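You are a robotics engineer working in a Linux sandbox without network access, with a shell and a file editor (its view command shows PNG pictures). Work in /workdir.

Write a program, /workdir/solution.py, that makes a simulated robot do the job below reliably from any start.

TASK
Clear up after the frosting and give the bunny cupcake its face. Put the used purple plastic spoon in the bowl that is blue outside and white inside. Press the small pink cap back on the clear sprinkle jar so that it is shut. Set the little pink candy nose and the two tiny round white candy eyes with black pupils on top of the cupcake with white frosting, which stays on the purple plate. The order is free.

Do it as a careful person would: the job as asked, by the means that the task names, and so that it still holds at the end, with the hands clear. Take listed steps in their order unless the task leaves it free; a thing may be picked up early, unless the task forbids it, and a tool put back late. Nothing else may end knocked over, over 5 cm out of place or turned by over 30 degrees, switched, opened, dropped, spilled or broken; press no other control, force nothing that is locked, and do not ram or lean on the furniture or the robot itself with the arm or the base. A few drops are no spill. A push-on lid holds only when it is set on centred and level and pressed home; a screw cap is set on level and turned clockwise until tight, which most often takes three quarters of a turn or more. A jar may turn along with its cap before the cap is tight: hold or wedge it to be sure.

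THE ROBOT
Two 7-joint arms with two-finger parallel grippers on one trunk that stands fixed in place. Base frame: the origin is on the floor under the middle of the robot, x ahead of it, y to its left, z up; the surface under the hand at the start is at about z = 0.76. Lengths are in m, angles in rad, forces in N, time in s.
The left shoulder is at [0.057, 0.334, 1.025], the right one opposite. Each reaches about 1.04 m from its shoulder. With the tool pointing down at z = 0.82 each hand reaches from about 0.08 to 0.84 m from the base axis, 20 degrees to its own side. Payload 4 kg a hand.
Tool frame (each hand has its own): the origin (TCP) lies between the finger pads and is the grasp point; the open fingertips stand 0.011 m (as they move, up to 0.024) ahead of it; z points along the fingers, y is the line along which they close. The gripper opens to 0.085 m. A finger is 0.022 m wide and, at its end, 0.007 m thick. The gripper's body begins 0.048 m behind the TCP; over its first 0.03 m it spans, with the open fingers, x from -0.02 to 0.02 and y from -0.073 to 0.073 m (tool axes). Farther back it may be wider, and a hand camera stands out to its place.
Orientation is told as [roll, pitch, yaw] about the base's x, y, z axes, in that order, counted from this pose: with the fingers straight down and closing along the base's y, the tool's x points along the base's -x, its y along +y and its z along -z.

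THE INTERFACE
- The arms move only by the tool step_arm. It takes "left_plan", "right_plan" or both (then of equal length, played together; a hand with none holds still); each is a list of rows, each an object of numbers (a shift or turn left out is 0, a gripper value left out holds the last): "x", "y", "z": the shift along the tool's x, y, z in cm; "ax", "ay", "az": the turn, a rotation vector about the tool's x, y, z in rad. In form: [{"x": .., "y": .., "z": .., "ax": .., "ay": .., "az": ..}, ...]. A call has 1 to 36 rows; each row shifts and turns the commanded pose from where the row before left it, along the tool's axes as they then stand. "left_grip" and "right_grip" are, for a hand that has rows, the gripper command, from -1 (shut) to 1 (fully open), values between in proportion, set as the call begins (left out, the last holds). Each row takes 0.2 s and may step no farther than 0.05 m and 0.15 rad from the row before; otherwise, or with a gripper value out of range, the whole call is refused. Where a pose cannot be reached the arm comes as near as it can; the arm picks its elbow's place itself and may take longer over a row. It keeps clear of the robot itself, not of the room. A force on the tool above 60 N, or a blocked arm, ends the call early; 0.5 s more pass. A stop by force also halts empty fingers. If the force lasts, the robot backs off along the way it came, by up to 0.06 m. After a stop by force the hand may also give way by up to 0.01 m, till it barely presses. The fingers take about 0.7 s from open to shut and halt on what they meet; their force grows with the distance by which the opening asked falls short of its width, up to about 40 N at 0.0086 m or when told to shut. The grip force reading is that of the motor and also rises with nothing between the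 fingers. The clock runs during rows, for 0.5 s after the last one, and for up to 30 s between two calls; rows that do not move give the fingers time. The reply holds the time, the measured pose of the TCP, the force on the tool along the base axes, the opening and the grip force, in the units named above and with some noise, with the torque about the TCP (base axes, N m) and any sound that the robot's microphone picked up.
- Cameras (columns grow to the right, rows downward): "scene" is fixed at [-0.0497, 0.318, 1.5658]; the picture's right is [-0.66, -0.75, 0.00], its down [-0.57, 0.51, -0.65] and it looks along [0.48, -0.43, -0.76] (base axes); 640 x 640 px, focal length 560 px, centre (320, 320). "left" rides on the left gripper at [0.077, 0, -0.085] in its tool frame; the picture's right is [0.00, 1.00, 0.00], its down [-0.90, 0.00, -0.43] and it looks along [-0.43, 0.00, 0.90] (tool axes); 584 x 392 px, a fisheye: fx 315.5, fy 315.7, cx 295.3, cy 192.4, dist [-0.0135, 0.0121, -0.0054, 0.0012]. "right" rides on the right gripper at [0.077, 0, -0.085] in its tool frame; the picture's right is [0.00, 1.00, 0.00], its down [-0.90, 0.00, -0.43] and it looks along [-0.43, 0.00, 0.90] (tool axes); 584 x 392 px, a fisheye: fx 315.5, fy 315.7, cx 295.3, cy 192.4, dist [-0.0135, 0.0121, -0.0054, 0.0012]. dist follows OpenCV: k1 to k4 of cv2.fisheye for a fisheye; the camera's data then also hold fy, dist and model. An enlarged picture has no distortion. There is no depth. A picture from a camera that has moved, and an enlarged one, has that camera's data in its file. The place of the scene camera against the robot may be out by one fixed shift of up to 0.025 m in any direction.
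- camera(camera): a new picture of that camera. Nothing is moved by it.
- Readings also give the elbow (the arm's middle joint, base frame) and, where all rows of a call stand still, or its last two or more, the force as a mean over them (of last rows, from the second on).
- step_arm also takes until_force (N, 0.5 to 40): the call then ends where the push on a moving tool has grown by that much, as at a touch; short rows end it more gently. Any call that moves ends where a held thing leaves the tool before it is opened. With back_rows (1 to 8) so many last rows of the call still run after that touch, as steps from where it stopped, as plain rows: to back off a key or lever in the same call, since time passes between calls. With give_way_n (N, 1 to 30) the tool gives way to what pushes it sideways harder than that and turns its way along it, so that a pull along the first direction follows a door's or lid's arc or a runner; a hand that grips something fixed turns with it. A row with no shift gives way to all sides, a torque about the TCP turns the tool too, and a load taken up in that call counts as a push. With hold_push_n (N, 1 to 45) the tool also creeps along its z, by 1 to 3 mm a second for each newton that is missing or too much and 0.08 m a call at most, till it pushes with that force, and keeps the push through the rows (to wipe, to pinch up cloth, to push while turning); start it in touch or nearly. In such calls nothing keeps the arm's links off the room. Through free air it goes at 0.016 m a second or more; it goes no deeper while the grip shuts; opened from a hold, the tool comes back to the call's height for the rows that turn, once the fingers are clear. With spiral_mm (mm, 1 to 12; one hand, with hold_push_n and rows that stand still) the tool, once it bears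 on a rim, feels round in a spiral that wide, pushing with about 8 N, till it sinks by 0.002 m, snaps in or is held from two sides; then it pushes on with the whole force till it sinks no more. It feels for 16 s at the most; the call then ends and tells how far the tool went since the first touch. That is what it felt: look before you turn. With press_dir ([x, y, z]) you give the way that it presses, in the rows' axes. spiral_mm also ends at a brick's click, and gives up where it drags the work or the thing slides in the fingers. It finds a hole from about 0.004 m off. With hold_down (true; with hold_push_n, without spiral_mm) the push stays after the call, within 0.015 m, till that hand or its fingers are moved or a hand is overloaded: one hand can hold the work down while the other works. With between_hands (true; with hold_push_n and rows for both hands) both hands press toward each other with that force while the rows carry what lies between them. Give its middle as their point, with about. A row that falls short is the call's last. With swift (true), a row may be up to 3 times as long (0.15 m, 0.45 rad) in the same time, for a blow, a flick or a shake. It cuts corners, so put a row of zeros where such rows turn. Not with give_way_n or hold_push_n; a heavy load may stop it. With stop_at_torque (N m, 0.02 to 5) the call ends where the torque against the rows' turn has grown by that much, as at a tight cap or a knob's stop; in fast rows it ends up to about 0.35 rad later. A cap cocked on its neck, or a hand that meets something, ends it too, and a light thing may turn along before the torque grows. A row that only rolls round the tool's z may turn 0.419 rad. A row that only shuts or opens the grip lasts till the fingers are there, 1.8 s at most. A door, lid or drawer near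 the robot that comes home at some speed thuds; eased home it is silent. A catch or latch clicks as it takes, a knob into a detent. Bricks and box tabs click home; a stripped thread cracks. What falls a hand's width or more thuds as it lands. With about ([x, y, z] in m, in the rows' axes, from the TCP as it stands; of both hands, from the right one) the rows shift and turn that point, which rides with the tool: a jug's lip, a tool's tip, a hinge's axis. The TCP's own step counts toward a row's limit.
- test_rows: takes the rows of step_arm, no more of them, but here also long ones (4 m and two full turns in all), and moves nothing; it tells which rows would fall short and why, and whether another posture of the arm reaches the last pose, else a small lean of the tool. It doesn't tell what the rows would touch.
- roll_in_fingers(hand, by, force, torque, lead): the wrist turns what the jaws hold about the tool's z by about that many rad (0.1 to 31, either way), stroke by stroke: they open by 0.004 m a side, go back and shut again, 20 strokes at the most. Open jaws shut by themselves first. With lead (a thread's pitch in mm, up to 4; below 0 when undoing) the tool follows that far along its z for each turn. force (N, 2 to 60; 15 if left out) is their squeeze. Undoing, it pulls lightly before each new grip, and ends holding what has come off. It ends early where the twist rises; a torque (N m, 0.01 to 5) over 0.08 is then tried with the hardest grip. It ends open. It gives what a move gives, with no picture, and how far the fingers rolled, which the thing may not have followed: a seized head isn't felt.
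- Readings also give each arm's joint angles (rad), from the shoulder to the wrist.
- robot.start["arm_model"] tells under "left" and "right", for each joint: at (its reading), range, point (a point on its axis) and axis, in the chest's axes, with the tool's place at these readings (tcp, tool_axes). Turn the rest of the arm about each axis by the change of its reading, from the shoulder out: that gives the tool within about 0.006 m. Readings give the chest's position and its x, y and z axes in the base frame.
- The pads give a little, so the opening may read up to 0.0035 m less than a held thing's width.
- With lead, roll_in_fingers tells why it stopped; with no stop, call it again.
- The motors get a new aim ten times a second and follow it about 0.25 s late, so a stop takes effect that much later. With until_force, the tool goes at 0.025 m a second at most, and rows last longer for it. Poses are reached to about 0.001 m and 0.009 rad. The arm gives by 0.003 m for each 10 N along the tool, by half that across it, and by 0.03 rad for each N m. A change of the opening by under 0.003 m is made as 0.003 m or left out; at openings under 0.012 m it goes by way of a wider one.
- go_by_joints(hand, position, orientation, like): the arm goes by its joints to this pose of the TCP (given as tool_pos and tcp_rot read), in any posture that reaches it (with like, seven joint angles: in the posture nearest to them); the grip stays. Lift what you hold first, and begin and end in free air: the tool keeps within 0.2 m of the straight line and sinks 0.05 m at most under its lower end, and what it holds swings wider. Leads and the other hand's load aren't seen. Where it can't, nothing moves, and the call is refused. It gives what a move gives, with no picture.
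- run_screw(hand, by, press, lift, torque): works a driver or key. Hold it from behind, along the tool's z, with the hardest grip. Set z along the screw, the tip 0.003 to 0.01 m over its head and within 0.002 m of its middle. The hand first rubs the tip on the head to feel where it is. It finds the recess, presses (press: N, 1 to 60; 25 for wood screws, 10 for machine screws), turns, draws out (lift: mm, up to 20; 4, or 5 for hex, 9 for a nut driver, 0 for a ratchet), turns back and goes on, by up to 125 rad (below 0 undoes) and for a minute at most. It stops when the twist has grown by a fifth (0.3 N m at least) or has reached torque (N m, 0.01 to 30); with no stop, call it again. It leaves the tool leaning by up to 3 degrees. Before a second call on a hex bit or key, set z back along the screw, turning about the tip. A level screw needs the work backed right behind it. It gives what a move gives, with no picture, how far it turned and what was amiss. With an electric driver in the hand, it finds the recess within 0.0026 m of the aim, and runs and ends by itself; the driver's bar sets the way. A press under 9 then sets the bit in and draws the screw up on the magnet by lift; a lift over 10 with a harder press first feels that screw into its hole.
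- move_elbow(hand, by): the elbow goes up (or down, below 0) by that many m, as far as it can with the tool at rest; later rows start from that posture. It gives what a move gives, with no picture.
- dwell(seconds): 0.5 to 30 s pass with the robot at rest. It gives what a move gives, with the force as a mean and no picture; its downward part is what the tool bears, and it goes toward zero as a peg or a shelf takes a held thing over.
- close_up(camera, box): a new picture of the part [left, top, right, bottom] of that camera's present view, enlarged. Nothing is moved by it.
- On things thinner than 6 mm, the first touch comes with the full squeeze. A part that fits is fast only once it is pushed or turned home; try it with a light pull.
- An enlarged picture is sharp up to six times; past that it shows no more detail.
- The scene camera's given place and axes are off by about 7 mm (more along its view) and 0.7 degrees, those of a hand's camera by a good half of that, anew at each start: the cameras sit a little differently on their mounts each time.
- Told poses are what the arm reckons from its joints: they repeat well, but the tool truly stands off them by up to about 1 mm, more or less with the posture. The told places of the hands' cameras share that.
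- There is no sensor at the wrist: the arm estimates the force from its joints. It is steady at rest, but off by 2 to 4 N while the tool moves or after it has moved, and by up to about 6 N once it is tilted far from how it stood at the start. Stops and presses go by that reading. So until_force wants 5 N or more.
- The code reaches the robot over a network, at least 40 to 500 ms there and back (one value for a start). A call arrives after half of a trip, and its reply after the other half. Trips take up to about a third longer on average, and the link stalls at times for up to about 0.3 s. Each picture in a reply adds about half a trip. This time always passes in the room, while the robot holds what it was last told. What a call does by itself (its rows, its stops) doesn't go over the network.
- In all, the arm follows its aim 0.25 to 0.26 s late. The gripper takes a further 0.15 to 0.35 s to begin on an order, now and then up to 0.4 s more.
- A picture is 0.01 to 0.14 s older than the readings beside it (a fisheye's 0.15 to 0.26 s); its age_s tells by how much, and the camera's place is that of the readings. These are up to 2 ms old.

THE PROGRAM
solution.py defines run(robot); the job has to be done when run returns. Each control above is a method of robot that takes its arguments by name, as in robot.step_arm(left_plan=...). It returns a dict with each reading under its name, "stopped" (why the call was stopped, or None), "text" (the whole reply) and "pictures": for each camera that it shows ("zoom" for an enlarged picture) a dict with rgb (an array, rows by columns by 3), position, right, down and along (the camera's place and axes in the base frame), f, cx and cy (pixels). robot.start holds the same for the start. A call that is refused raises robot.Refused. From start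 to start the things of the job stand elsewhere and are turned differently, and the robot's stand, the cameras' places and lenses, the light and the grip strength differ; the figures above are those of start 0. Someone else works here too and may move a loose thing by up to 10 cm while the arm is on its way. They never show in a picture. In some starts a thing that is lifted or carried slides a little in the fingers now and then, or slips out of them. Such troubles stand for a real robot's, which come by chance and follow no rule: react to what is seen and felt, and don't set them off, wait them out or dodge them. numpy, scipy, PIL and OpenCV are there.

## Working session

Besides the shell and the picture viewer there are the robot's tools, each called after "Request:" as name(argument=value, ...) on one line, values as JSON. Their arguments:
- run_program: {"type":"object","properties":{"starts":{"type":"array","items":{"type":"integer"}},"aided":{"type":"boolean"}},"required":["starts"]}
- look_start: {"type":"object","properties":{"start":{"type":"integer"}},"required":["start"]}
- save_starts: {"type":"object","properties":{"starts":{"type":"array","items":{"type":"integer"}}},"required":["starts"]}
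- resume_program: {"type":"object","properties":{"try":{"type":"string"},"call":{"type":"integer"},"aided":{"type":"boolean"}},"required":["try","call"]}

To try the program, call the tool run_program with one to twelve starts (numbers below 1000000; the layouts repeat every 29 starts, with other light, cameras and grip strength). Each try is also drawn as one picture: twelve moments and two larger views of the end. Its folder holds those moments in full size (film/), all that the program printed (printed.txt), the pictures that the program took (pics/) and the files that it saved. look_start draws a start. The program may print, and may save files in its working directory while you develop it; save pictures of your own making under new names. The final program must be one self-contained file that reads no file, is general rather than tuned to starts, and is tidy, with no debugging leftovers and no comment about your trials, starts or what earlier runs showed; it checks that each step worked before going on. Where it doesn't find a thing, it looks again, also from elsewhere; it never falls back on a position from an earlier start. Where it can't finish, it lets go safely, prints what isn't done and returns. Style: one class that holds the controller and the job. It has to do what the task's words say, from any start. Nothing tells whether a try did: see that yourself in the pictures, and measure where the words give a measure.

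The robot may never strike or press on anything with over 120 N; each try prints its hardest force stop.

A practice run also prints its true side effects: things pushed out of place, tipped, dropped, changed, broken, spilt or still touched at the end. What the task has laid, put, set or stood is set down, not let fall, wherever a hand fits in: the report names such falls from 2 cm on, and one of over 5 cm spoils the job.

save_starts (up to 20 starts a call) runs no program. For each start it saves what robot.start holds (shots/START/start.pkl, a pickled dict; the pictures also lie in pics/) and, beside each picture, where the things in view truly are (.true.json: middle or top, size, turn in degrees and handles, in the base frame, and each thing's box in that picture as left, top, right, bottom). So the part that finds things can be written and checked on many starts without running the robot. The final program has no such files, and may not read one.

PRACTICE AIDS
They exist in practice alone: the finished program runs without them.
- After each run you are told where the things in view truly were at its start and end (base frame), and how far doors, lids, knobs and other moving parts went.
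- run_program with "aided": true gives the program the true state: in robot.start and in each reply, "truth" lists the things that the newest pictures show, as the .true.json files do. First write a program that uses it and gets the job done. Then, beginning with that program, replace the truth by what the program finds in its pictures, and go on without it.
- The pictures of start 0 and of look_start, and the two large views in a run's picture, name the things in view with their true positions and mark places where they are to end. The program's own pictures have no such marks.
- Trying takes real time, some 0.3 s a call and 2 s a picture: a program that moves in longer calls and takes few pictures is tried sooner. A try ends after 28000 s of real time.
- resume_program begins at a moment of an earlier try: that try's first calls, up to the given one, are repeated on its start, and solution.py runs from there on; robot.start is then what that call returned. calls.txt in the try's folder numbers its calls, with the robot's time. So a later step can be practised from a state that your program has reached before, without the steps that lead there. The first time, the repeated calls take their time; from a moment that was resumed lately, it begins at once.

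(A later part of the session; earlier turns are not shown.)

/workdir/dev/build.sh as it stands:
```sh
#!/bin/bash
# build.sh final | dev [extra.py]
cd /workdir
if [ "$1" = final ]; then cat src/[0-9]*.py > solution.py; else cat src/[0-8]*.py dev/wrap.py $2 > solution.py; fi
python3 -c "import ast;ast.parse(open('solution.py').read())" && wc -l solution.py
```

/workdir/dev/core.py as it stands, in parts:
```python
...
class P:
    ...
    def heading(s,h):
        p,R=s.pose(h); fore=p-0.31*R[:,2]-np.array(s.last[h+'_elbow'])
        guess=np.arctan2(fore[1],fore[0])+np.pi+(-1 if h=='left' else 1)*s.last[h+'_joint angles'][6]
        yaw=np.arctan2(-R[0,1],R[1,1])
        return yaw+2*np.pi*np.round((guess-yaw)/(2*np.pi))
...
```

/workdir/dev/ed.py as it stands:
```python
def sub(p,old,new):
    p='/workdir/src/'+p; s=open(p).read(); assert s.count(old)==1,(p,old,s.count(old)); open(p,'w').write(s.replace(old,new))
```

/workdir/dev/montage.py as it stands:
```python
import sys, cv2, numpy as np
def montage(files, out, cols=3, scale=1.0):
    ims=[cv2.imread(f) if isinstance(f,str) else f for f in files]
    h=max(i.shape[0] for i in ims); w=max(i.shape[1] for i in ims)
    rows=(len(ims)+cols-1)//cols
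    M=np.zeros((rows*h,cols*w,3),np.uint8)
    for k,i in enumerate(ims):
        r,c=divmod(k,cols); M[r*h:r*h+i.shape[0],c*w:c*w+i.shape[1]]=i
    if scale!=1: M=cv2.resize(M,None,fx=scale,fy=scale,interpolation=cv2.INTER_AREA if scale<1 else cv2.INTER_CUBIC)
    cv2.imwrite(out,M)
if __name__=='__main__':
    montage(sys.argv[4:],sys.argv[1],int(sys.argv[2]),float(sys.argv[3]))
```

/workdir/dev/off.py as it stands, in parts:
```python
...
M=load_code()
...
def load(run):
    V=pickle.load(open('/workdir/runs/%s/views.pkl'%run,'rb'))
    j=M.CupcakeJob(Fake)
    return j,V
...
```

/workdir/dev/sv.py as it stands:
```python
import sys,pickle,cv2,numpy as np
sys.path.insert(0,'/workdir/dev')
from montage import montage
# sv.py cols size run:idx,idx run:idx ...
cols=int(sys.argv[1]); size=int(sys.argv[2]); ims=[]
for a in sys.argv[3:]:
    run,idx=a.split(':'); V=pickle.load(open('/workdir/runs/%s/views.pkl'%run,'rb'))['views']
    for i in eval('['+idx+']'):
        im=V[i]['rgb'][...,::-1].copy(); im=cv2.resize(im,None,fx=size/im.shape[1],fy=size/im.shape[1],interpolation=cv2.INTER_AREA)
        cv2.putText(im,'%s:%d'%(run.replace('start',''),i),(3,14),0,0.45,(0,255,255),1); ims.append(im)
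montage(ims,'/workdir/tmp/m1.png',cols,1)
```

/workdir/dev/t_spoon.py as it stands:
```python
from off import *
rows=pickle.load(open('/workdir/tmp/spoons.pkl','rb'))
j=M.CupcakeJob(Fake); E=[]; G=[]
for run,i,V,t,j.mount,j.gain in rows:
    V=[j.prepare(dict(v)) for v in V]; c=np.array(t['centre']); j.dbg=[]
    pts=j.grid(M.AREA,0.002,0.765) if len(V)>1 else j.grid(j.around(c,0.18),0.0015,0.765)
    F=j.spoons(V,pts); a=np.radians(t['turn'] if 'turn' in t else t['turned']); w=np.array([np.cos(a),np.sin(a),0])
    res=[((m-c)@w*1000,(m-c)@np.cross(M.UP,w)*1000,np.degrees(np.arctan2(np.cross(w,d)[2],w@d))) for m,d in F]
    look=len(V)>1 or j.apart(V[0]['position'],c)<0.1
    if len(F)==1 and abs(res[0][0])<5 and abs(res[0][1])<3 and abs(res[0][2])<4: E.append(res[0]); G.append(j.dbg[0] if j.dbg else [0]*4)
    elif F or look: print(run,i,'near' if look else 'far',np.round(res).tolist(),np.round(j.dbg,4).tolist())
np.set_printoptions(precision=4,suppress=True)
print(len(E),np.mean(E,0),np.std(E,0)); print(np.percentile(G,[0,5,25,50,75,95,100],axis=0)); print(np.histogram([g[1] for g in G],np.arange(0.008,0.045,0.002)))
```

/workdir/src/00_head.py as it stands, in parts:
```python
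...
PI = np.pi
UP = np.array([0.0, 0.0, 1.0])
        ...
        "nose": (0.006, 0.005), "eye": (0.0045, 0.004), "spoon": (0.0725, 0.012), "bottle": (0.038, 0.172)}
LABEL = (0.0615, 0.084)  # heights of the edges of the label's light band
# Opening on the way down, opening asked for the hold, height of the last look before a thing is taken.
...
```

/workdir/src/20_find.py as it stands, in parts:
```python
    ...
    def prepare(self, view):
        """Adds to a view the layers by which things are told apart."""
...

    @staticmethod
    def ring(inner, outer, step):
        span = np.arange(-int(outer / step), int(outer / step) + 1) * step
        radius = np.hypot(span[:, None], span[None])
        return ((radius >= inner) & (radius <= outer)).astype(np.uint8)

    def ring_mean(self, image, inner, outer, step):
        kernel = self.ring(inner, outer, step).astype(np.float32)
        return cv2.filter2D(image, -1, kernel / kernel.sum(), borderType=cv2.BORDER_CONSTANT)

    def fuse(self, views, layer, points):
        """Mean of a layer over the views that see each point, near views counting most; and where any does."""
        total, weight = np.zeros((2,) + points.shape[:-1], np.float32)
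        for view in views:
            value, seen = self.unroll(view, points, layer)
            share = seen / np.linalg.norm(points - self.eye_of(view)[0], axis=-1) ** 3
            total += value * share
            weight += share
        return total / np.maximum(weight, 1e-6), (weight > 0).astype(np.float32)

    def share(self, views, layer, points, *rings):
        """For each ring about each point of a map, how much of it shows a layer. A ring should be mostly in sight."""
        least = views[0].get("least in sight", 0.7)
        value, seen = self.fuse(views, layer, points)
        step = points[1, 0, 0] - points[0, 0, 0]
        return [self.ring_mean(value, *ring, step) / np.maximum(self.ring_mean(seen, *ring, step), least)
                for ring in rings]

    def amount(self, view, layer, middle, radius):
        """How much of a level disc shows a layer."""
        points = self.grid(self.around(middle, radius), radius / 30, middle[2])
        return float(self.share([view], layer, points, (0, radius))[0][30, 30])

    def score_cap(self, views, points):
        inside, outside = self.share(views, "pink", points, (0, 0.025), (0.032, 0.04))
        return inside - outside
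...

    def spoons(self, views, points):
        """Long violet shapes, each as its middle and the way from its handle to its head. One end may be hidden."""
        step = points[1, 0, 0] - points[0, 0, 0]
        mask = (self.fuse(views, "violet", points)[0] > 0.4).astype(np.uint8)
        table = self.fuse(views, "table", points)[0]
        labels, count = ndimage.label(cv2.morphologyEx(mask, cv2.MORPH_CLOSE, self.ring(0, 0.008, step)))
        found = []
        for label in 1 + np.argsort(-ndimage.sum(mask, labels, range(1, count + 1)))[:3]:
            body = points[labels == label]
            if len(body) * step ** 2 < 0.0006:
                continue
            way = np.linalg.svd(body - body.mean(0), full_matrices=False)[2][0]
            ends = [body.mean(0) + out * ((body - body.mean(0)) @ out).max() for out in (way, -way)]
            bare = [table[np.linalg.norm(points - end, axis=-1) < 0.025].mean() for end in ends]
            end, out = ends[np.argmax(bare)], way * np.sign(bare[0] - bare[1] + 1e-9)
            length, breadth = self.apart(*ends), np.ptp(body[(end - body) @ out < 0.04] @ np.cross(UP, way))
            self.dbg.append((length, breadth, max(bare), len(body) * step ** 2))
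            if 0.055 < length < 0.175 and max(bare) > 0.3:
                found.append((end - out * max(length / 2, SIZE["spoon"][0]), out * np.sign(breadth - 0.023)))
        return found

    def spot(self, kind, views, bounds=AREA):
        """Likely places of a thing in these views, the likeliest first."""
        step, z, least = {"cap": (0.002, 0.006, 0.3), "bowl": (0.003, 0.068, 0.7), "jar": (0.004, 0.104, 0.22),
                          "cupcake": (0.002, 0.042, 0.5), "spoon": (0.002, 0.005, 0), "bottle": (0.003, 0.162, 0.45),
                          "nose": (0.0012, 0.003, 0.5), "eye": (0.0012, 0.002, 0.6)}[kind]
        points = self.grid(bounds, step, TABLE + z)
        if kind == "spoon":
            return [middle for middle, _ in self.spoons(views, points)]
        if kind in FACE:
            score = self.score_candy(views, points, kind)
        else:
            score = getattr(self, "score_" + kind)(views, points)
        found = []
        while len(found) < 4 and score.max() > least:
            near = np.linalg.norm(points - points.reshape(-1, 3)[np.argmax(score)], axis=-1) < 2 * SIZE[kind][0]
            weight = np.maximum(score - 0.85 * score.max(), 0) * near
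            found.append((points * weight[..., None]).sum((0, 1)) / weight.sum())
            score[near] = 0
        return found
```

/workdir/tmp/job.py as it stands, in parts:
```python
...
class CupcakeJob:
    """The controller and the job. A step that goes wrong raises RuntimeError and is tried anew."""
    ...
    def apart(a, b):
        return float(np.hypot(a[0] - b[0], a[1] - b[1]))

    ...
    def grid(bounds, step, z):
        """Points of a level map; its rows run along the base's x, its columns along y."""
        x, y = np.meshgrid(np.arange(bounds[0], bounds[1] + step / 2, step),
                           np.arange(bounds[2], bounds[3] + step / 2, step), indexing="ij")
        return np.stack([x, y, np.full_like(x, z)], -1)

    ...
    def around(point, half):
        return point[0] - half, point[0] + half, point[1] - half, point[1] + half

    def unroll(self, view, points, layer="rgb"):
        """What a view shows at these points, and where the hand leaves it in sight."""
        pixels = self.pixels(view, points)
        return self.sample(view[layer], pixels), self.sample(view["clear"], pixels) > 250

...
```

```bash
cd /workdir/dev; sed -i "s/t\['turn'\] if 'turn' in t else t\['turned'\]/t['yaw']/" t_spoon.py; cat off.py; ./build.sh dev; time python3 t_spoon.py
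```

```text
import sys,pickle,glob,time,importlib.util,numpy as np,cv2
sys.path.insert(0,'/workdir/dev')
from montage import montage
def load_code():
    src=''.join(open(f).read() for f in sorted(glob.glob('/workdir/src/[0-8]*.py')))
    src=src.replace('        while score.max() > 0.5','        self.fit=[round(float(score.max()),2)]\n        while score.max() > 0.5')
    open('/workdir/tmp/job.py','w').write(src)
    spec=importlib.util.spec_from_file_location('job','/workdir/tmp/job.py'); m=importlib.util.module_from_spec(spec); spec.loader.exec_module(m); return m
M=load_code()
class Fake: 
    start=pickle.load(open('/workdir/shots/0/start.pkl','rb'))
RUNS=['005_start29','005_start3','005_start12']+['011_start%d'%i for i in (31,4,34,35,7,11,42,44)]
def load(run):
    V=pickle.load(open('/workdir/runs/%s/views.pkl'%run,'rb'))
    j=M.CupcakeJob(Fake)
    return j,V
def truth(V,name):
    out=[]
    for v in V:
        for t in v.get('truth') or []:
            if t['name']==name and all(np.linalg.norm(np.array(t['centre'])-o['centre'])>0.004 for o in out): out.append(t)
    return out
def ready(run):
    j,V=load(run); j.mount=pickle.load(open('/workdir/tmp/cal.pkl','rb'))[run]
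    S=[v for v in V if v['tag']=='survey' or (run.startswith('005') and 'dist' in v and v['hand']!='scene')]
    for v in S:
        v['clear']=j.clear_mask(v)
        if hasattr(j,'prepare'): j.prepare(v)
    j.views=S
    return j,S,V
def job_of(run):
    D=pickle.load(open('/workdir/runs/%s/views.pkl'%run,'rb')); j=M.CupcakeJob(Fake)
    j.mount=D['mount']; j.middle=D['middle']; j.known=D['known']; j.votes=D['votes']
    return j,D['views']
def near(v,name,p):
    T=[t for t in v['truth'] or [] if t['name']==name]
    return min(T,key=lambda t:np.hypot(t['centre'][0]-p[0],t['centre'][1]-p[1])) if T else None
def draw(j,v,im,pts,col=(0,255,0)):
    for p in j.pixels(v,np.asarray(pts).reshape(-1,3)): cv2.circle(im,(int(p[0]*16),int(p[1]*16)),14,col,-1,cv2.LINE_AA,4)

def strip(v): return {k:x for k,x in v.items() if not(isinstance(x,np.ndarray) and x.ndim==2 and x.shape[0]>10)}
def dataset(name):
    """calibrated job + views; the first ten (or tagged) are the survey"""
    import os
    f='/workdir/tmp/ds_%s.pkl'%name
    j=M.CupcakeJob(Fake)
    if not os.path.exists(f):
        D=pickle.load(open('/workdir/runs/%s/views.pkl'%name,'rb'))
        if isinstance(D,dict) and 'gain' in D: j.mount,j.gain,V=D['mount'],D['gain'],D['views']; S=list(range(10))
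        else:
            V=D['views'] if isinstance(D,dict) else [v for v in D if v['hand']!='scene']
            S=list(range(10)) if isinstance(D,dict) else [i for i,v in enumerate(V) if v['tag']=='survey' or (name.startswith('005') and 'dist' in v)]
            for v in V: v['position']=v['tool'][0]+j.axes(v)@j.lens[v['hand']]['from_tcp']
            j.calibrate([j.prepare(V[i]) for i in S])
        pickle.dump((j.mount,j.gain,[strip(v) for v in V],S),open(f,'wb'))
    j.mount,j.gain,V,S=pickle.load(open(f,'rb'))
    return j,[V[i] for i in S],V
ALL=RUNS+['013_start%d'%s for s in (1,29,4,13)]
1368 solution.py
027_start14 0 near [] []
027_start15 56 far [[2.0, 2.0, 4.0]] [[0.1413, 0.022, 0.697, 0.0025]]
027_start16 44 far [[-2.0, -2.0, 176.0]] [[0.0872, 0.0232, 0.7213, 0.0013]]
027_start18 45 far [[-4.0, -2.0, -9.0]] [[0.0726, 0.0302, 0.5147, 0.0009]]
027_start7 44 far [[-6.0, -2.0, 0.0]] [[0.1371, 0.0343, 0.581, 0.0021]]
029_start58 0 near [[-1.0, 2.0, -178.0]] [[0.145, 0.0236, 0.7247, 0.0025]]
029_start58 44 far [[-1.0, -3.0, 11.0]] [[0.0641, 0.0334, 0.5884, 0.0008]]
029_start60 0 near [[-1.0, -2.0, 179.0]] [[0.1484, 0.0233, 0.7207, 0.0025]]
029_start60 44 far [[-3.0, -1.0, -180.0]] [[0.1341, 0.0253, 0.7189, 0.002]]
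029_start65 43 far [[-7.0, -2.0, 2.0]] [[0.1325, 0.0349, 0.5502, 0.0019]]
029_start67 60 far [[-4.0, -7.0, 173.0]] [[0.0671, 0.0232, 0.3789, 0.0008]]
031_start103 91 far [[2.0, -4.0, -4.0]] [[0.1503, 0.0382, 0.6794, 0.0028]]
031_start1172 0 near [[1.0, -1.0, 179.0]] [[0.1325, 0.0233, 0.5831, 0.0022]]
031_start1178 74 far [[-5.0, -2.0, -5.0]] [[0.0788, 0.0325, 0.5204, 0.001]]
031_start70 68 far [[-0.0, -4.0, -4.0]] [[0.1222, 0.0221, 0.6899, 0.0019]]
031_start72 0 near [[-0.0, 2.0, -178.0]] [[0.1353, 0.0237, 0.6874, 0.0023]]
031_start72 54 far [[-2.0, 0.0, -179.0]] [[0.144, 0.0234, 0.697, 0.0023]]
031_start73 50 far [[3.0, 2.0, 4.0]] [[0.1411, 0.0206, 0.7181, 0.0024]]
031_start76 53 far [[-6.0, -1.0, -9.0]] [[0.0772, 0.027, 0.518, 0.0009]]
031_start91 48 far [[-3.0, -1.0, 177.0]] [[0.1141, 0.0238, 0.7363, 0.0019]]
032_start1172 0 near [[1.0, -1.0, 179.0]] [[0.133, 0.0233, 0.5863, 0.0022]]
032_start145012 49 near [] []
032_start145012 50 near [] [[0.1073, 0.0157, 0.2663, 0.0013]]
032_start145012 62 near [] []
032_start145012 73 near [] []
032_start145012 84 near [] []
032_start145012 95 near [] []
032_start29000 0 near [[-0.0, 1.0, -177.0]] [[0.144, 0.024, 0.7197, 0.0025]]
032_start29000 47 far [[0.0, 1.0, 7.0]] [[0.1248, 0.0333, 0.6543, 0.0019]]
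032_start58001 54 far [[0.0, -3.0, 175.0]] [[0.138, 0.0231, 0.7011, 0.0022]]
148 [ 0.4657 -0.031   0.1282] [1.1401 0.9775 1.3886]
[[0.0731 0.0179 0.534  0.0009]
 [0.116  0.019  0.6262 0.0019]
 [0.1434 0.0202 0.699  0.0022]
 [0.1455 0.0211 0.7307 0.0023]
 [0.1475 0.022  0.748  0.0024]
 [0.1499 0.0344 0.7596 0.0026]
 [0.1561 0.0375 0.7693 0.0027]]
(array([ 0,  0,  0,  0,  1, 30, 79, 12,  0,  0,  0,  3, 13,  8,  2,  0,  0,
        0]), array([0.008, 0.01 , 0.012, 0.014, 0.016, 0.018, 0.02 , 0.022, 0.024,
       0.026, 0.028, 0.03 , 0.032, 0.034, 0.036, 0.038, 0.04 , 0.042,
       0.044]))
real	1m38.362s
user	1m31.943s
sys	0m6.632s
```

```bash
cd /workdir/dev; python3 sv.py 3 580 032_start145012:48,49,50,62,73,84; grep -n "VIEW\|spoon" ../runs/032_start145012/log.txt | sed -n '45,75p' | cut -c1-200
```

```text
290:      #132 VIEW 43
300:      #135 VIEW 44
312:        #140 VIEW 45
315:    #141 VIEW 46
316:    #142 VIEW 47
328:> stow_spoon
332:      #144 VIEW 48
337:      #146 VIEW 49
340:  > find spoon right
341:    > peer right spoon [0.4368 -0.4333 0.7650] 0.0000
343:      #148 VIEW 50
344:    > measure right spoon [0.4368 -0.4333 0.7650]
346:    > peer right spoon [0.4368 -0.4333 0.7650] 1.8000
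348:      #150 VIEW 51
349:    > measure right spoon [0.4368 -0.4333 0.7650]
356:      #153 VIEW 52
357:      #154 VIEW 53
360:      #156 VIEW 54
361:      #157 VIEW 55
364:      #159 VIEW 56
365:      #160 VIEW 57
368:      #162 VIEW 58
369:      #163 VIEW 59
372:      #165 VIEW 60
373:      #166 VIEW 61
381:      spoon ()  
383:    !! RuntimeError the spoon was not found
384:  !! RuntimeError the spoon was not found
386:> stow_spoon
391:      #169 VIEW 62
394:  > find spoon right
```

View /workdir/tmp/m1.png

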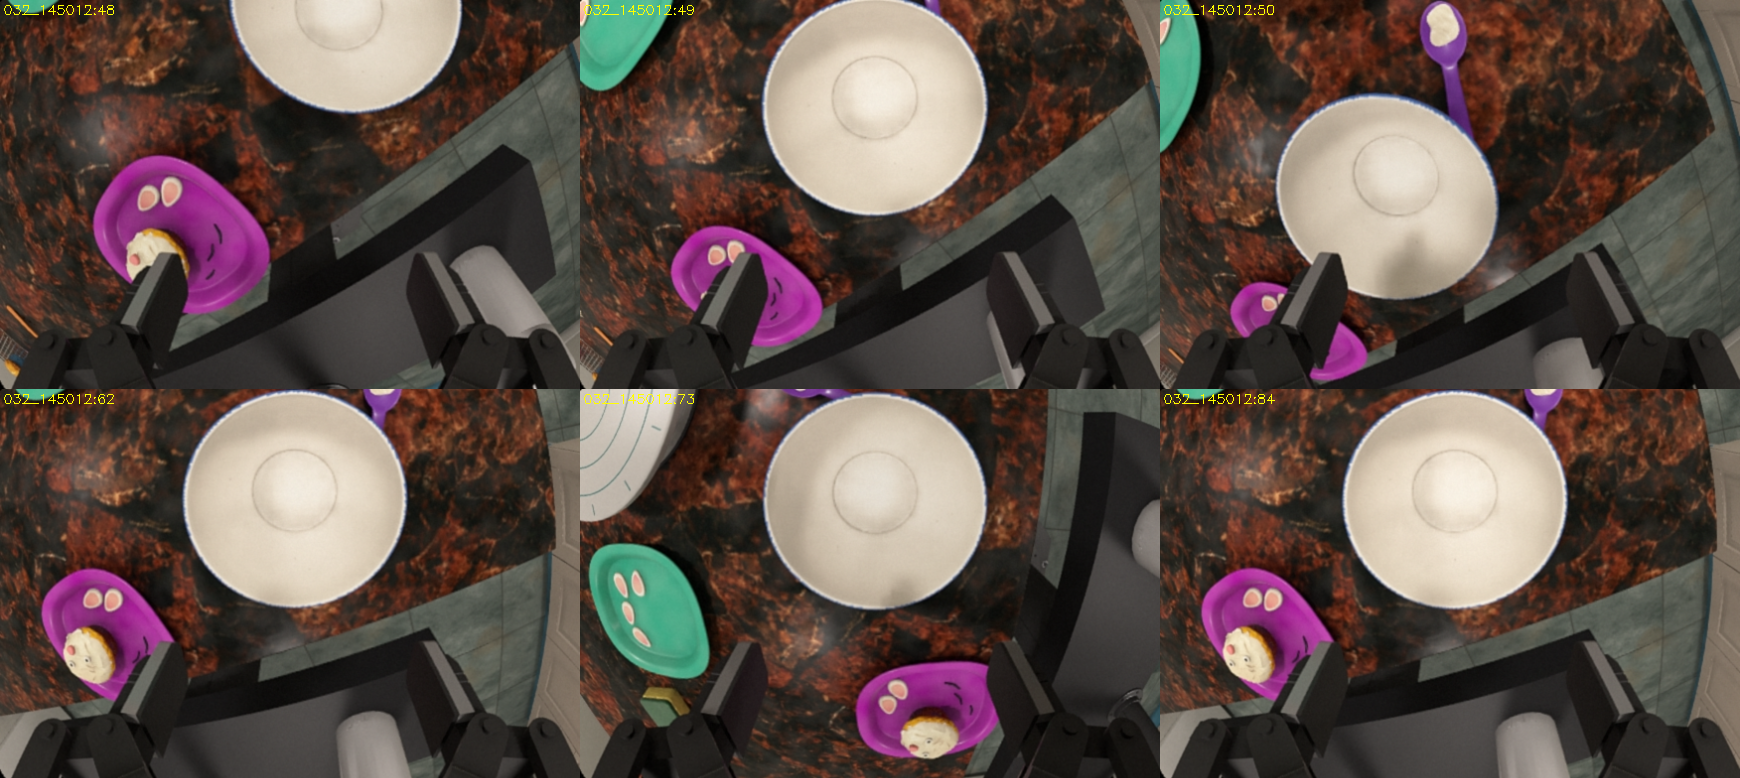

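```bash
cd /workdir/dev; cat > t_sil.py <<'E'
from off import *
rows=pickle.load(open('/workdir/tmp/spoons.pkl','rb'))
j=M.CupcakeJob(Fake); A=[];T=[]
s,l=np.meshgrid(np.arange(-0.09,0.0901,0.001),np.arange(-0.03,0.0301,0.001),indexing='ij')
keep=[]
for run,i,V,t,j.mount,j.gain in rows:
    c=np.array(t['centre'])
    if len(V)>1 or j.apart(V[0]['position'],c)>0.1: continue
    V=[j.prepare(dict(v)) for v in V]
    a=np.radians(t['yaw']); w=np.array([np.cos(a),np.sin(a),0])
    P=c*[1,1,0]+0.765*M.UP+s[...,None]*w+l[...,None]*np.cross(M.UP,w)
    v,seen=j.fuse(V,'violet',P); tb=j.fuse(V,'table',P)[0]
    if seen.mean()>0.97: A.append(v);T.append(tb)
print(len(A)); A=np.mean(A,0);T=np.mean(T,0)
cv2.imwrite('/workdir/tmp/m1.png',cv2.resize(np.vstack([A.T,T.T])*255,None,fx=6,fy=6,interpolation=0))
for k in range(12,170,4): print('%.3f'%s[k,0], round(A[k].sum(),1), round((1-T[k]).sum(),1), (A[k]>.5).sum())
E
python3 t_sil.py
```

```text
69
-0.078 0.0 3.2 0
-0.074 0.2 4.6 0
-0.070 12.1 17.0 13
-0.066 17.6 21.2 19
-0.062 18.8 22.4 20
-0.058 19.1 22.4 20
-0.054 19.1 22.3 19
-0.050 18.8 21.8 19
-0.046 18.2 21.4 19
-0.042 17.6 20.8 18
-0.038 17.0 20.6 17
-0.034 16.5 19.7 17
-0.030 15.9 19.2 17
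-0.026 15.4 18.6 16
-0.022 15.0 18.3 15
-0.018 14.6 18.0 15
-0.014 14.4 17.4 15
-0.010 14.2 16.9 15
-0.006 13.7 16.4 14
-0.002 13.3 15.9 13
0.002 13.2 15.3 13
0.006 12.7 14.9 13
0.010 12.1 14.3 12
0.014 11.7 14.0 11
0.018 11.7 14.1 11
0.022 11.5 14.1 12
0.026 13.4 15.7 13
0.030 19.2 21.5 19
0.034 25.3 27.3 25
0.038 28.4 31.0 29
0.042 16.8 33.6 16
0.046 11.9 34.8 12
0.050 11.4 35.2 12
0.054 11.4 34.9 12
0.058 9.8 33.7 10
0.062 7.9 31.4 8
0.066 6.5 27.8 6
0.070 7.7 22.5 5
0.074 3.6 11.8 0
0.078 0.1 4.9 0[ WARN:0@12.675] global loadsave.cpp:1063 imwrite_ Unsupported depth image for selected encoder is fallbacked to CV_8U.
```

View /workdir/tmp/m1.png

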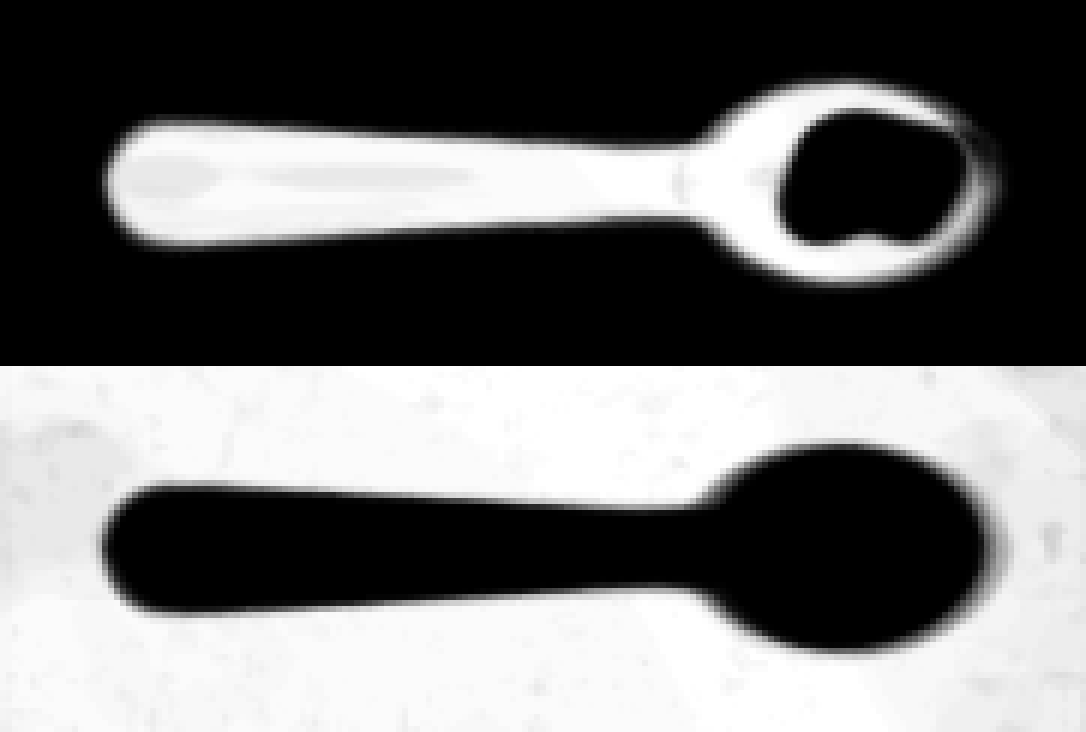

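```bash
cd /workdir/dev; python3 - <<'E'
import re
p='/workdir/src/20_find.py'; s=open(p).read()
a=s.index('    def spoons(self'); b=s.index('    def spot(self')
s=s[:a]+'''    @staticmethod
    def spoon_points(middle, heading):
        """Points that fill the outline of a spoon whose head points at this heading."""
        along, across = np.meshgrid(np.linspace(-0.0725, 0.0725, 59), np.linspace(-0.016, 0.016, 17))
        inside = np.abs(across) <= np.interp(along, *SPOON)
        points = np.column_stack([along[inside], across[inside], 0 * along[inside]])
        return middle + Rotation.from_rotvec(heading * UP).apply(points)

    def spoons(self, views, points):
        """Middle and heading of each violet shape that the spoon's outline fits. What is hidden doesn't count."""
        step = points[1, 0, 0] - points[0, 0, 0]
        violet, table = (self.fuse(views, layer, points)[0] for layer in ("violet", "table"))
        evidence = cv2.GaussianBlur(violet - table, (0, 0), 0.0015 / step)

        def misfit(guess):
            cells = (self.spoon_points(np.append(guess[:2], 0), guess[2]) - points[0, 0]) / step
            return -ndimage.map_coordinates(evidence, cells.T[:2], order=1).mean()

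        shapes = cv2.morphologyEx((violet > 0.4).astype(np.uint8), cv2.MORPH_CLOSE, self.ring(0, 0.008, step))
        labels, count = ndimage.label(shapes)
        areas = ndimage.sum(violet, labels, range(count + 1)) * step ** 2
        found = []
        for label in [label for label in np.argsort(-areas) if label and areas[label] > 0.0005][:3]:
            body = points[labels == label][:, :2]
            way = np.linalg.svd(body - body.mean(0), full_matrices=False)[2][0]
            guesses = [np.append(body.mean(0) + shift * way, np.arctan2(way[1], way[0]) + flip)
                       for shift in np.linspace(-0.05, 0.05, 21) for flip in (0, PI)]
            simplex = min(guesses, key=misfit) + np.eye(4, 3, -1) * [0.003, 0.003, 0.05]
            fit = minimize(misfit, simplex[0], method="Nelder-Mead", options={"initial_simplex": simplex, "xatol": 2e-4})
            self.dbg.append((-fit.fun, areas[label], -fit.fun / areas[label]))
            if -fit.fun > max(0.2, 200 * areas[label]):
                found.append((np.append(fit.x[:2], points[0, 0, 2]), fit.x[2]))
        return found

'''+s[b:]
open(p,'w').write(s)
from ed import sub
sub('00_head.py','LABEL = (0.0615','''# Places along the spoon, from its handle's end to its head's, and its half width there.
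SPOON = ((-0.0725, -0.066, 0.024, 0.036, 0.05, 0.064, 0.074), (0.004, 0.0095, 0.0055, 0.0135, 0.0168, 0.0135, 0.003))
LABEL = (0.0615''')
E
sed -i 's/np.degrees(np.arctan2(np.cross(w,d)\[2\],w@d))/np.degrees((d-a+np.pi)%(2*np.pi)-np.pi)/; s/\[0\]\*4/[0]*3/; s/; print(np.histogram.*//' t_spoon.py; time python3 t_spoon.py
```

```text
027_start14 0 near [] []
027_start16 44 far [[-1.0, -3.0, -5.0]] [[0.3624, 0.0012, 310.6203]]
027_start18 45 far [[-3.0, -4.0, 173.0]] [[0.2503, 0.0008, 315.1615]]
029_start58 44 far [[-4.0, 4.0, 0.0]] [[0.2344, 0.0007, 318.684]]
029_start65 0 near [[-1.0, 1.0, 1.0], [13.0, 344.0, -85.0]] [[0.6659, 0.0021, 319.7377], [0.204, 0.0007, 287.2226]]
031_start103 91 far [[0.0, -4.0, -4.0]] [[0.6895, 0.0025, 275.5895]]
031_start1178 74 far [[-0.0, -4.0, -0.0]] [[0.3017, 0.0009, 338.1601]]
031_start76 53 far [[-4.0, -3.0, 173.0]] [[0.2732, 0.0008, 321.5403]]
031_start91 48 far [[-1.0, -2.0, -4.0]] [[0.5639, 0.0018, 312.0579]]
032_start145012 49 near [] []
032_start145012 62 near [] [[0.1409, 0.0005, 277.6582]]
032_start145012 73 near [] []
032_start145012 84 near [] [[0.1447, 0.0005, 276.3637]]
032_start145012 95 near [] []
167 [-0.2489 -0.2098 -0.1475] [1.2188 0.9161 1.1455]
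[[  0.2306   0.0006 281.2867]
 [  0.4622   0.0014 293.8252]
 [  0.6424   0.002  304.2748]
 [  0.672    0.0021 312.0783]
 [  0.6915   0.0023 317.2666]
 [  0.7073   0.0024 327.4488]
 [  0.7194   0.0025 457.6184]]
real	1m45.189s
user	1m36.410s
sys	0m7.578s
```

```bash
cd /workdir/dev; cat > t_sp2.py <<'E'
from off import *
rows=pickle.load(open('/workdir/tmp/spoons.pkl','rb'))
j=M.CupcakeJob(Fake); ims=[]
for run,i,V,t,j.mount,j.gain in rows:
    if (run,i) not in (('027_start14',0),('029_start65',0)): continue
    V=[j.prepare(dict(v)) for v in V]; c=np.array(t['centre']); j.dbg=[]
    pts=j.grid(M.AREA,0.002,0.765)
    F=j.spoons(V,pts); print(run,c,F,j.dbg)
    rgb=np.dstack([j.fuse([dict(v,c=v['rgb'][...,k].astype(np.float32)) for v in V],'c',pts)[0] for k in range(3)])
    ims.append(np.hstack([rgb[...,::-1],np.dstack([j.fuse(V,'violet',pts)[0]*255]*3)]))
cv2.imwrite('/workdir/tmp/m1.png',np.vstack(ims).astype(np.uint8))
E
python3 t_sp2.py
```

```text
027_start14 [ 0.42  -0.361  0.766] [] []
029_start65 [ 0.408 -0.302  0.766] [(array([ 0.40704393, -0.30170723,  0.765     ]), np.float64(0.40298268835112405)), (array([0.29156838, 0.02191893, 0.765     ]), np.float64(-1.103206771271025))] [(np.float64(0.6658675074577332), np.float64(0.0020825428971648257), np.float64(319.7377150618339)), (np.float64(0.20402087271213531), np.float64(0.000710323110777886), np.float64(287.22263096396915))]
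```

View /workdir/tmp/m1.png

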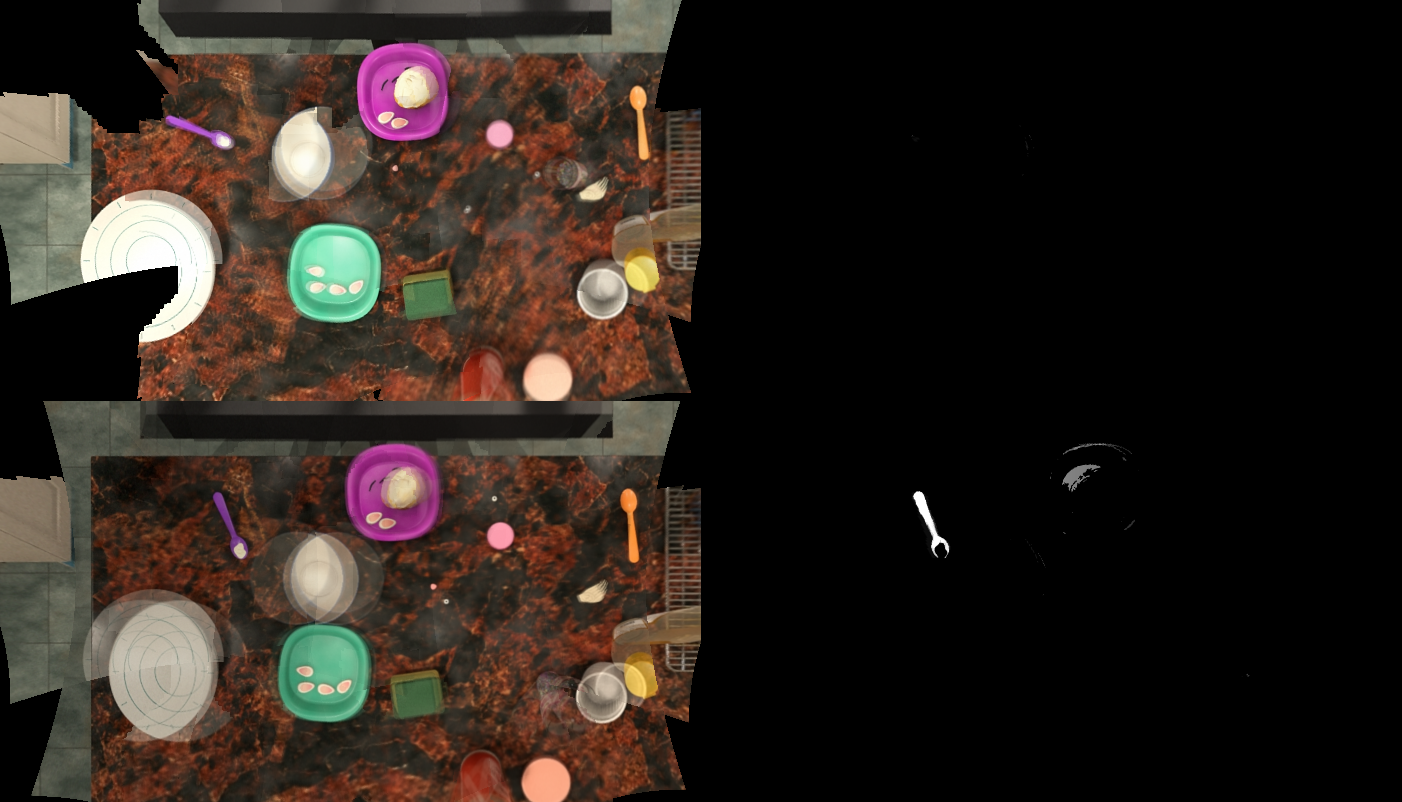

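```bash
cd /workdir/dev; cat > t_hue.py <<'E'
from off import *
rows=pickle.load(open('/workdir/tmp/spoons.pkl','rb'))
j=M.CupcakeJob(Fake)
for run,i,V,t,j.mount,j.gain in rows:
    if len(V)==1: continue
    c=np.array(t['centre']); a=np.radians(t['yaw']); w=np.array([np.cos(a),np.sin(a),0])
    P=(c*[1,1,0]+0.765*M.UP+np.linspace(-0.065,0.02,40)[:,None]*w)[None]
    out=[]
    pl=[x for v in V for x in v['truth'] if 'plate' in x['name'] and x['centre'][0]<0.45]
    for hand in M.HANDS:
        H=[];G=[]
        for v in V:
            if v['hand']!=hand: continue
            v=j.prepare(dict(v)); g=j.gain[hand]
            rgb=np.minimum(v['rgb']*g/255,g.min()).astype(np.float32); v['hsv']=cv2.cvtColor(cv2.GaussianBlur(rgb,(0,0),.6),cv2.COLOR_RGB2HSV)
            h,seen=j.unroll(v,P,'hsv'); h=h[seen]; H+=list(h[(h[:,0]>240)&(h[:,0]<330)&(h[:,1]>.35),0])
            if pl:
                h,seen=j.unroll(v,j.grid(j.around(pl[0]['centre'],0.07),0.004,0.77),'hsv'); h=h[seen]; G+=list(h[(h[:,0]>240)&(h[:,0]<330)&(h[:,1]>.35),0])
        out.append('%s spoon %s plate %s g %s'%(hand[0],np.percentile(H,[10,50,90]).round() if len(H)>20 else '-',np.percentile(G,[3,10,50,90]).round() if len(G)>50 else '-',j.gain[hand].round(2)))
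    print(run,*out)
E
python3 t_hue.py
```

```text
027_start10 l spoon - plate [291. 292. 294. 299.] g [0.88 0.99 1.18] r spoon [269. 270. 271.] plate [288. 290. 293. 300.] g [0.73 1.05 1.46]
027_start12 l spoon - plate [293. 293. 296. 299.] g [0.91 1.   1.11] r spoon [271. 273. 274.] plate [297. 298. 300. 303.] g [0.93 0.99 1.09]
027_start14 l spoon - plate [309. 310. 311. 313.] g [1. 1. 1.] r spoon [284. 285. 285.] plate [311. 311. 313. 315.] g [1. 1. 1.]
027_start15 l spoon - plate [292. 293. 296. 302.] g [0.9  0.99 1.13] r spoon [271. 271. 272.] plate [292. 294. 296. 299.] g [0.95 0.99 1.07]
027_start16 l spoon [270. 271. 271.] plate [292. 293. 296. 299.] g [0.9  0.98 1.15] r spoon [271. 272. 273.] plate [296. 297. 299. 303.] g [0.92 0.98 1.12]
027_start17 l spoon [270. 270. 271.] plate [291. 292. 294. 297.] g [0.89 0.98 1.17] r spoon [269. 270. 271.] plate [293. 294. 295. 299.] g [0.91 1.   1.1 ]
027_start18 l spoon - plate [294. 295. 297. 300.] g [0.95 1.   1.05] r spoon [270. 271. 273.] plate [293. 294. 296. 300.] g [0.92 1.01 1.09]
027_start5 l spoon [268. 269. 272.] plate [288. 290. 293. 296.] g [0.89 1.   1.15] r spoon [272. 273. 274.] plate [296. 296. 298. 302.] g [0.94 0.98 1.09]
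027_start7 l spoon [269. 270. 275.] plate [288. 290. 294. 296.] g [0.86 1.   1.2 ] r spoon [273. 274. 275.] plate [298. 298. 301. 304.] g [0.95 0.97 1.09]
027_start9 l spoon [267. 267. 277.] plate - g [0.88 0.99 1.17] r spoon [270. 271. 271.] plate - g [0.94 0.97 1.11]
029_start58 l spoon - plate [292. 294. 296. 298.] g [0.96 1.   1.04] r spoon [274. 275. 276.] plate [300. 301. 302. 305.] g [0.99 1.   1.  ]
029_start59 l spoon - plate [294. 295. 297. 302.] g [0.92 1.   1.09] r spoon [269. 270. 271.] plate [293. 293. 296. 299.] g [0.95 0.99 1.06]
029_start60 l spoon [269. 269. 272.] plate [291. 292. 295. 299.] g [0.88 1.   1.17] r spoon [266. 269. 269.] plate [291. 292. 295. 298.] g [0.88 0.99 1.17]
029_start61 l spoon - plate [296. 297. 300. 305.] g [0.88 1.   1.16] r spoon [271. 272. 273.] plate [295. 296. 299. 303.] g [0.88 1.   1.15]
029_start62 l spoon [271. 272. 272.] plate [295. 296. 298. 300.] g [0.94 1.   1.07] r spoon [271. 273. 274.] plate [298. 298. 301. 305.] g [0.92 1.   1.09]
029_start63 l spoon - plate [286. 287. 290. 292.] g [0.92 1.01 1.09] r spoon [274. 275. 276.] plate [300. 300. 302. 305.] g [0.97 1.01 1.02]
029_start64 l spoon - plate [294. 295. 297. 301.] g [0.97 1.   1.03] r spoon [269. 270. 271.] plate [291. 293. 296. 300.] g [0.89 0.99 1.16]
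029_start65 l spoon [265. 266. 274.] plate [282. 285. 289. 292.] g [0.86 1.   1.2 ] r spoon [274. 274. 275.] plate [298. 299. 301. 305.] g [0.93 0.98 1.1 ]
029_start66 l spoon - plate [293. 294. 296. 301.] g [0.9  0.99 1.14] r spoon [271. 272. 278.] plate [293. 294. 296. 302.] g [0.91 0.98 1.15]
029_start67 l spoon [269. 270. 279.] plate - g [0.87 1.   1.18] r spoon [267. 268. 270.] plate - g [0.87 1.02 1.15]
029_start68 l spoon - plate [290. 292. 295. 298.] g [0.88 0.99 1.17] r spoon [272. 273. 274.] plate [295. 296. 299. 302.] g [0.89 0.98 1.16]
029_start69 l spoon - plate [293. 294. 297. 306.] g [0.88 1.   1.15] r spoon [269. 271. 274.] plate [289. 291. 294. 300.] g [0.85 1.   1.21]
031_start103 l spoon - plate [292. 292. 294. 299.] g [0.87 1.   1.18] r spoon [269. 270. 271.] plate [294. 295. 296. 300.] g [0.98 0.98 1.05]
031_start1172 l spoon - plate [295. 295. 297. 301.] g [0.96 0.99 1.05] r spoon [270. 274. 278.] plate [295. 296. 298. 302.] g [0.9  0.98 1.14]
031_start1178 l spoon - plate [294. 294. 297. 301.] g [0.9  0.98 1.15] r spoon [270. 271. 272.] plate [294. 295. 297. 301.] g [0.89 0.99 1.15]
031_start70 l spoon - plate [292. 293. 295. 300.] g [0.88 1.02 1.14] r spoon [268. 270. 271.] plate [292. 293. 296. 300.] g [0.89 1.   1.15]
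031_start71 l spoon [272. 273. 274.] plate [296. 296. 299. 303.] g [0.95 0.99 1.07] r spoon [270. 271. 272.] plate [294. 295. 297. 300.] g [0.93 1.   1.08]
031_start72 l spoon - plate [284. 286. 290. 293.] g [0.9  0.98 1.15] r spoon [273. 274. 275.] plate [298. 298. 300. 304.] g [0.92 0.98 1.11]
031_start73 l spoon - plate [295. 295. 297. 303.] g [0.93 1.01 1.07] r spoon [270. 271. 272.] plate [294. 295. 297. 300.] g [0.97 0.98 1.06]
031_start74 l spoon [270. 271. 271.] plate [293. 293. 296. 299.] g [0.89 0.99 1.15] r spoon [270. 270. 272.] plate [294. 295. 298. 301.] g [0.89 0.98 1.16]
031_start75 l spoon [287. 288. 288.] plate [293. 294. 296. 300.] g [0.89 1.   1.15] r spoon [271. 273. 274.] plate [294. 294. 296. 300.] g [0.89 1.   1.14]
031_start76 l spoon - plate [291. 292. 295. 298.] g [0.89 0.99 1.16] r spoon [271. 272. 273.] plate [295. 296. 299. 302.] g [0.9  0.99 1.15]
031_start91 l spoon [269. 270. 271.] plate [292. 293. 294. 298.] g [0.91 0.99 1.13] r spoon [270. 272. 273.] plate [295. 296. 298. 302.] g [0.96 0.99 1.06]
031_start99 l spoon - plate [293. 294. 296. 300.] g [0.91 1.   1.1 ] r spoon [269. 271. 272.] plate [294. 295. 298. 301.] g [0.9  1.   1.12]
032_start116009 l spoon [269. 270. 275.] plate - g [0.88 1.   1.17] r spoon [271. 272. 273.] plate - g [0.89 1.   1.14]
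032_start1172 l spoon - plate [292. 292. 295. 298.] g [0.95 0.98 1.07] r spoon [270. 274. 278.] plate [296. 296. 299. 302.] g [0.91 0.98 1.14]
032_start145012 l spoon - plate [295. 296. 297. 301.] g [0.94 1.01 1.06] r spoon [268. 271. 272.] plate [294. 295. 297. 300.] g [0.92 1.01 1.09]
032_start145012 l spoon - plate [295. 296. 297. 301.] g [0.94 1.01 1.06] r spoon [262. 270. 272.] plate [294. 295. 297. 300.] g [0.92 1.01 1.09]
032_start29000 l spoon - plate [291. 292. 295. 298.] g [0.87 0.98 1.19] r spoon [270. 271. 272.] plate [296. 296. 298. 302.] g [0.9  1.   1.13]
032_start290013 l spoon [271. 272. 278.] plate [294. 295. 298. 303.] g [0.9  1.   1.12] r spoon [270. 271. 272.] plate [294. 295. 298. 302.] g [0.9  1.01 1.12]
032_start58001 l spoon - plate [294. 294. 297. 301.] g [0.91 0.98 1.13] r spoon [271. 272. 273.] plate [295. 296. 299. 302.] g [0.9  0.99 1.14]
032_start580015 l spoon - plate [294. 295. 298. 303.] g [0.89 1.02 1.11] r spoon [270. 271. 272.] plate [292. 294. 297. 300.] g [0.89 1.   1.14]
032_start75 l spoon [287. 288. 288.] plate [293. 294. 296. 300.] g [0.89 1.   1.14] r spoon [271. 273. 274.] plate [294. 294. 296. 300.] g [0.89 1.   1.14]
032_start870017 l spoon [270. 270. 271.] plate [292. 293. 296. 298.] g [0.92 0.97 1.14] r spoon [273. 274. 275.] plate [298. 299. 301. 304.] g [0.92 0.97 1.14]
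032_start87005 l spoon - plate [288. 290. 294. 297.] g [0.89 0.98 1.16] r spoon [272. 273. 273.] plate [295. 296. 299. 302.] g [0.91 0.99 1.12]
```

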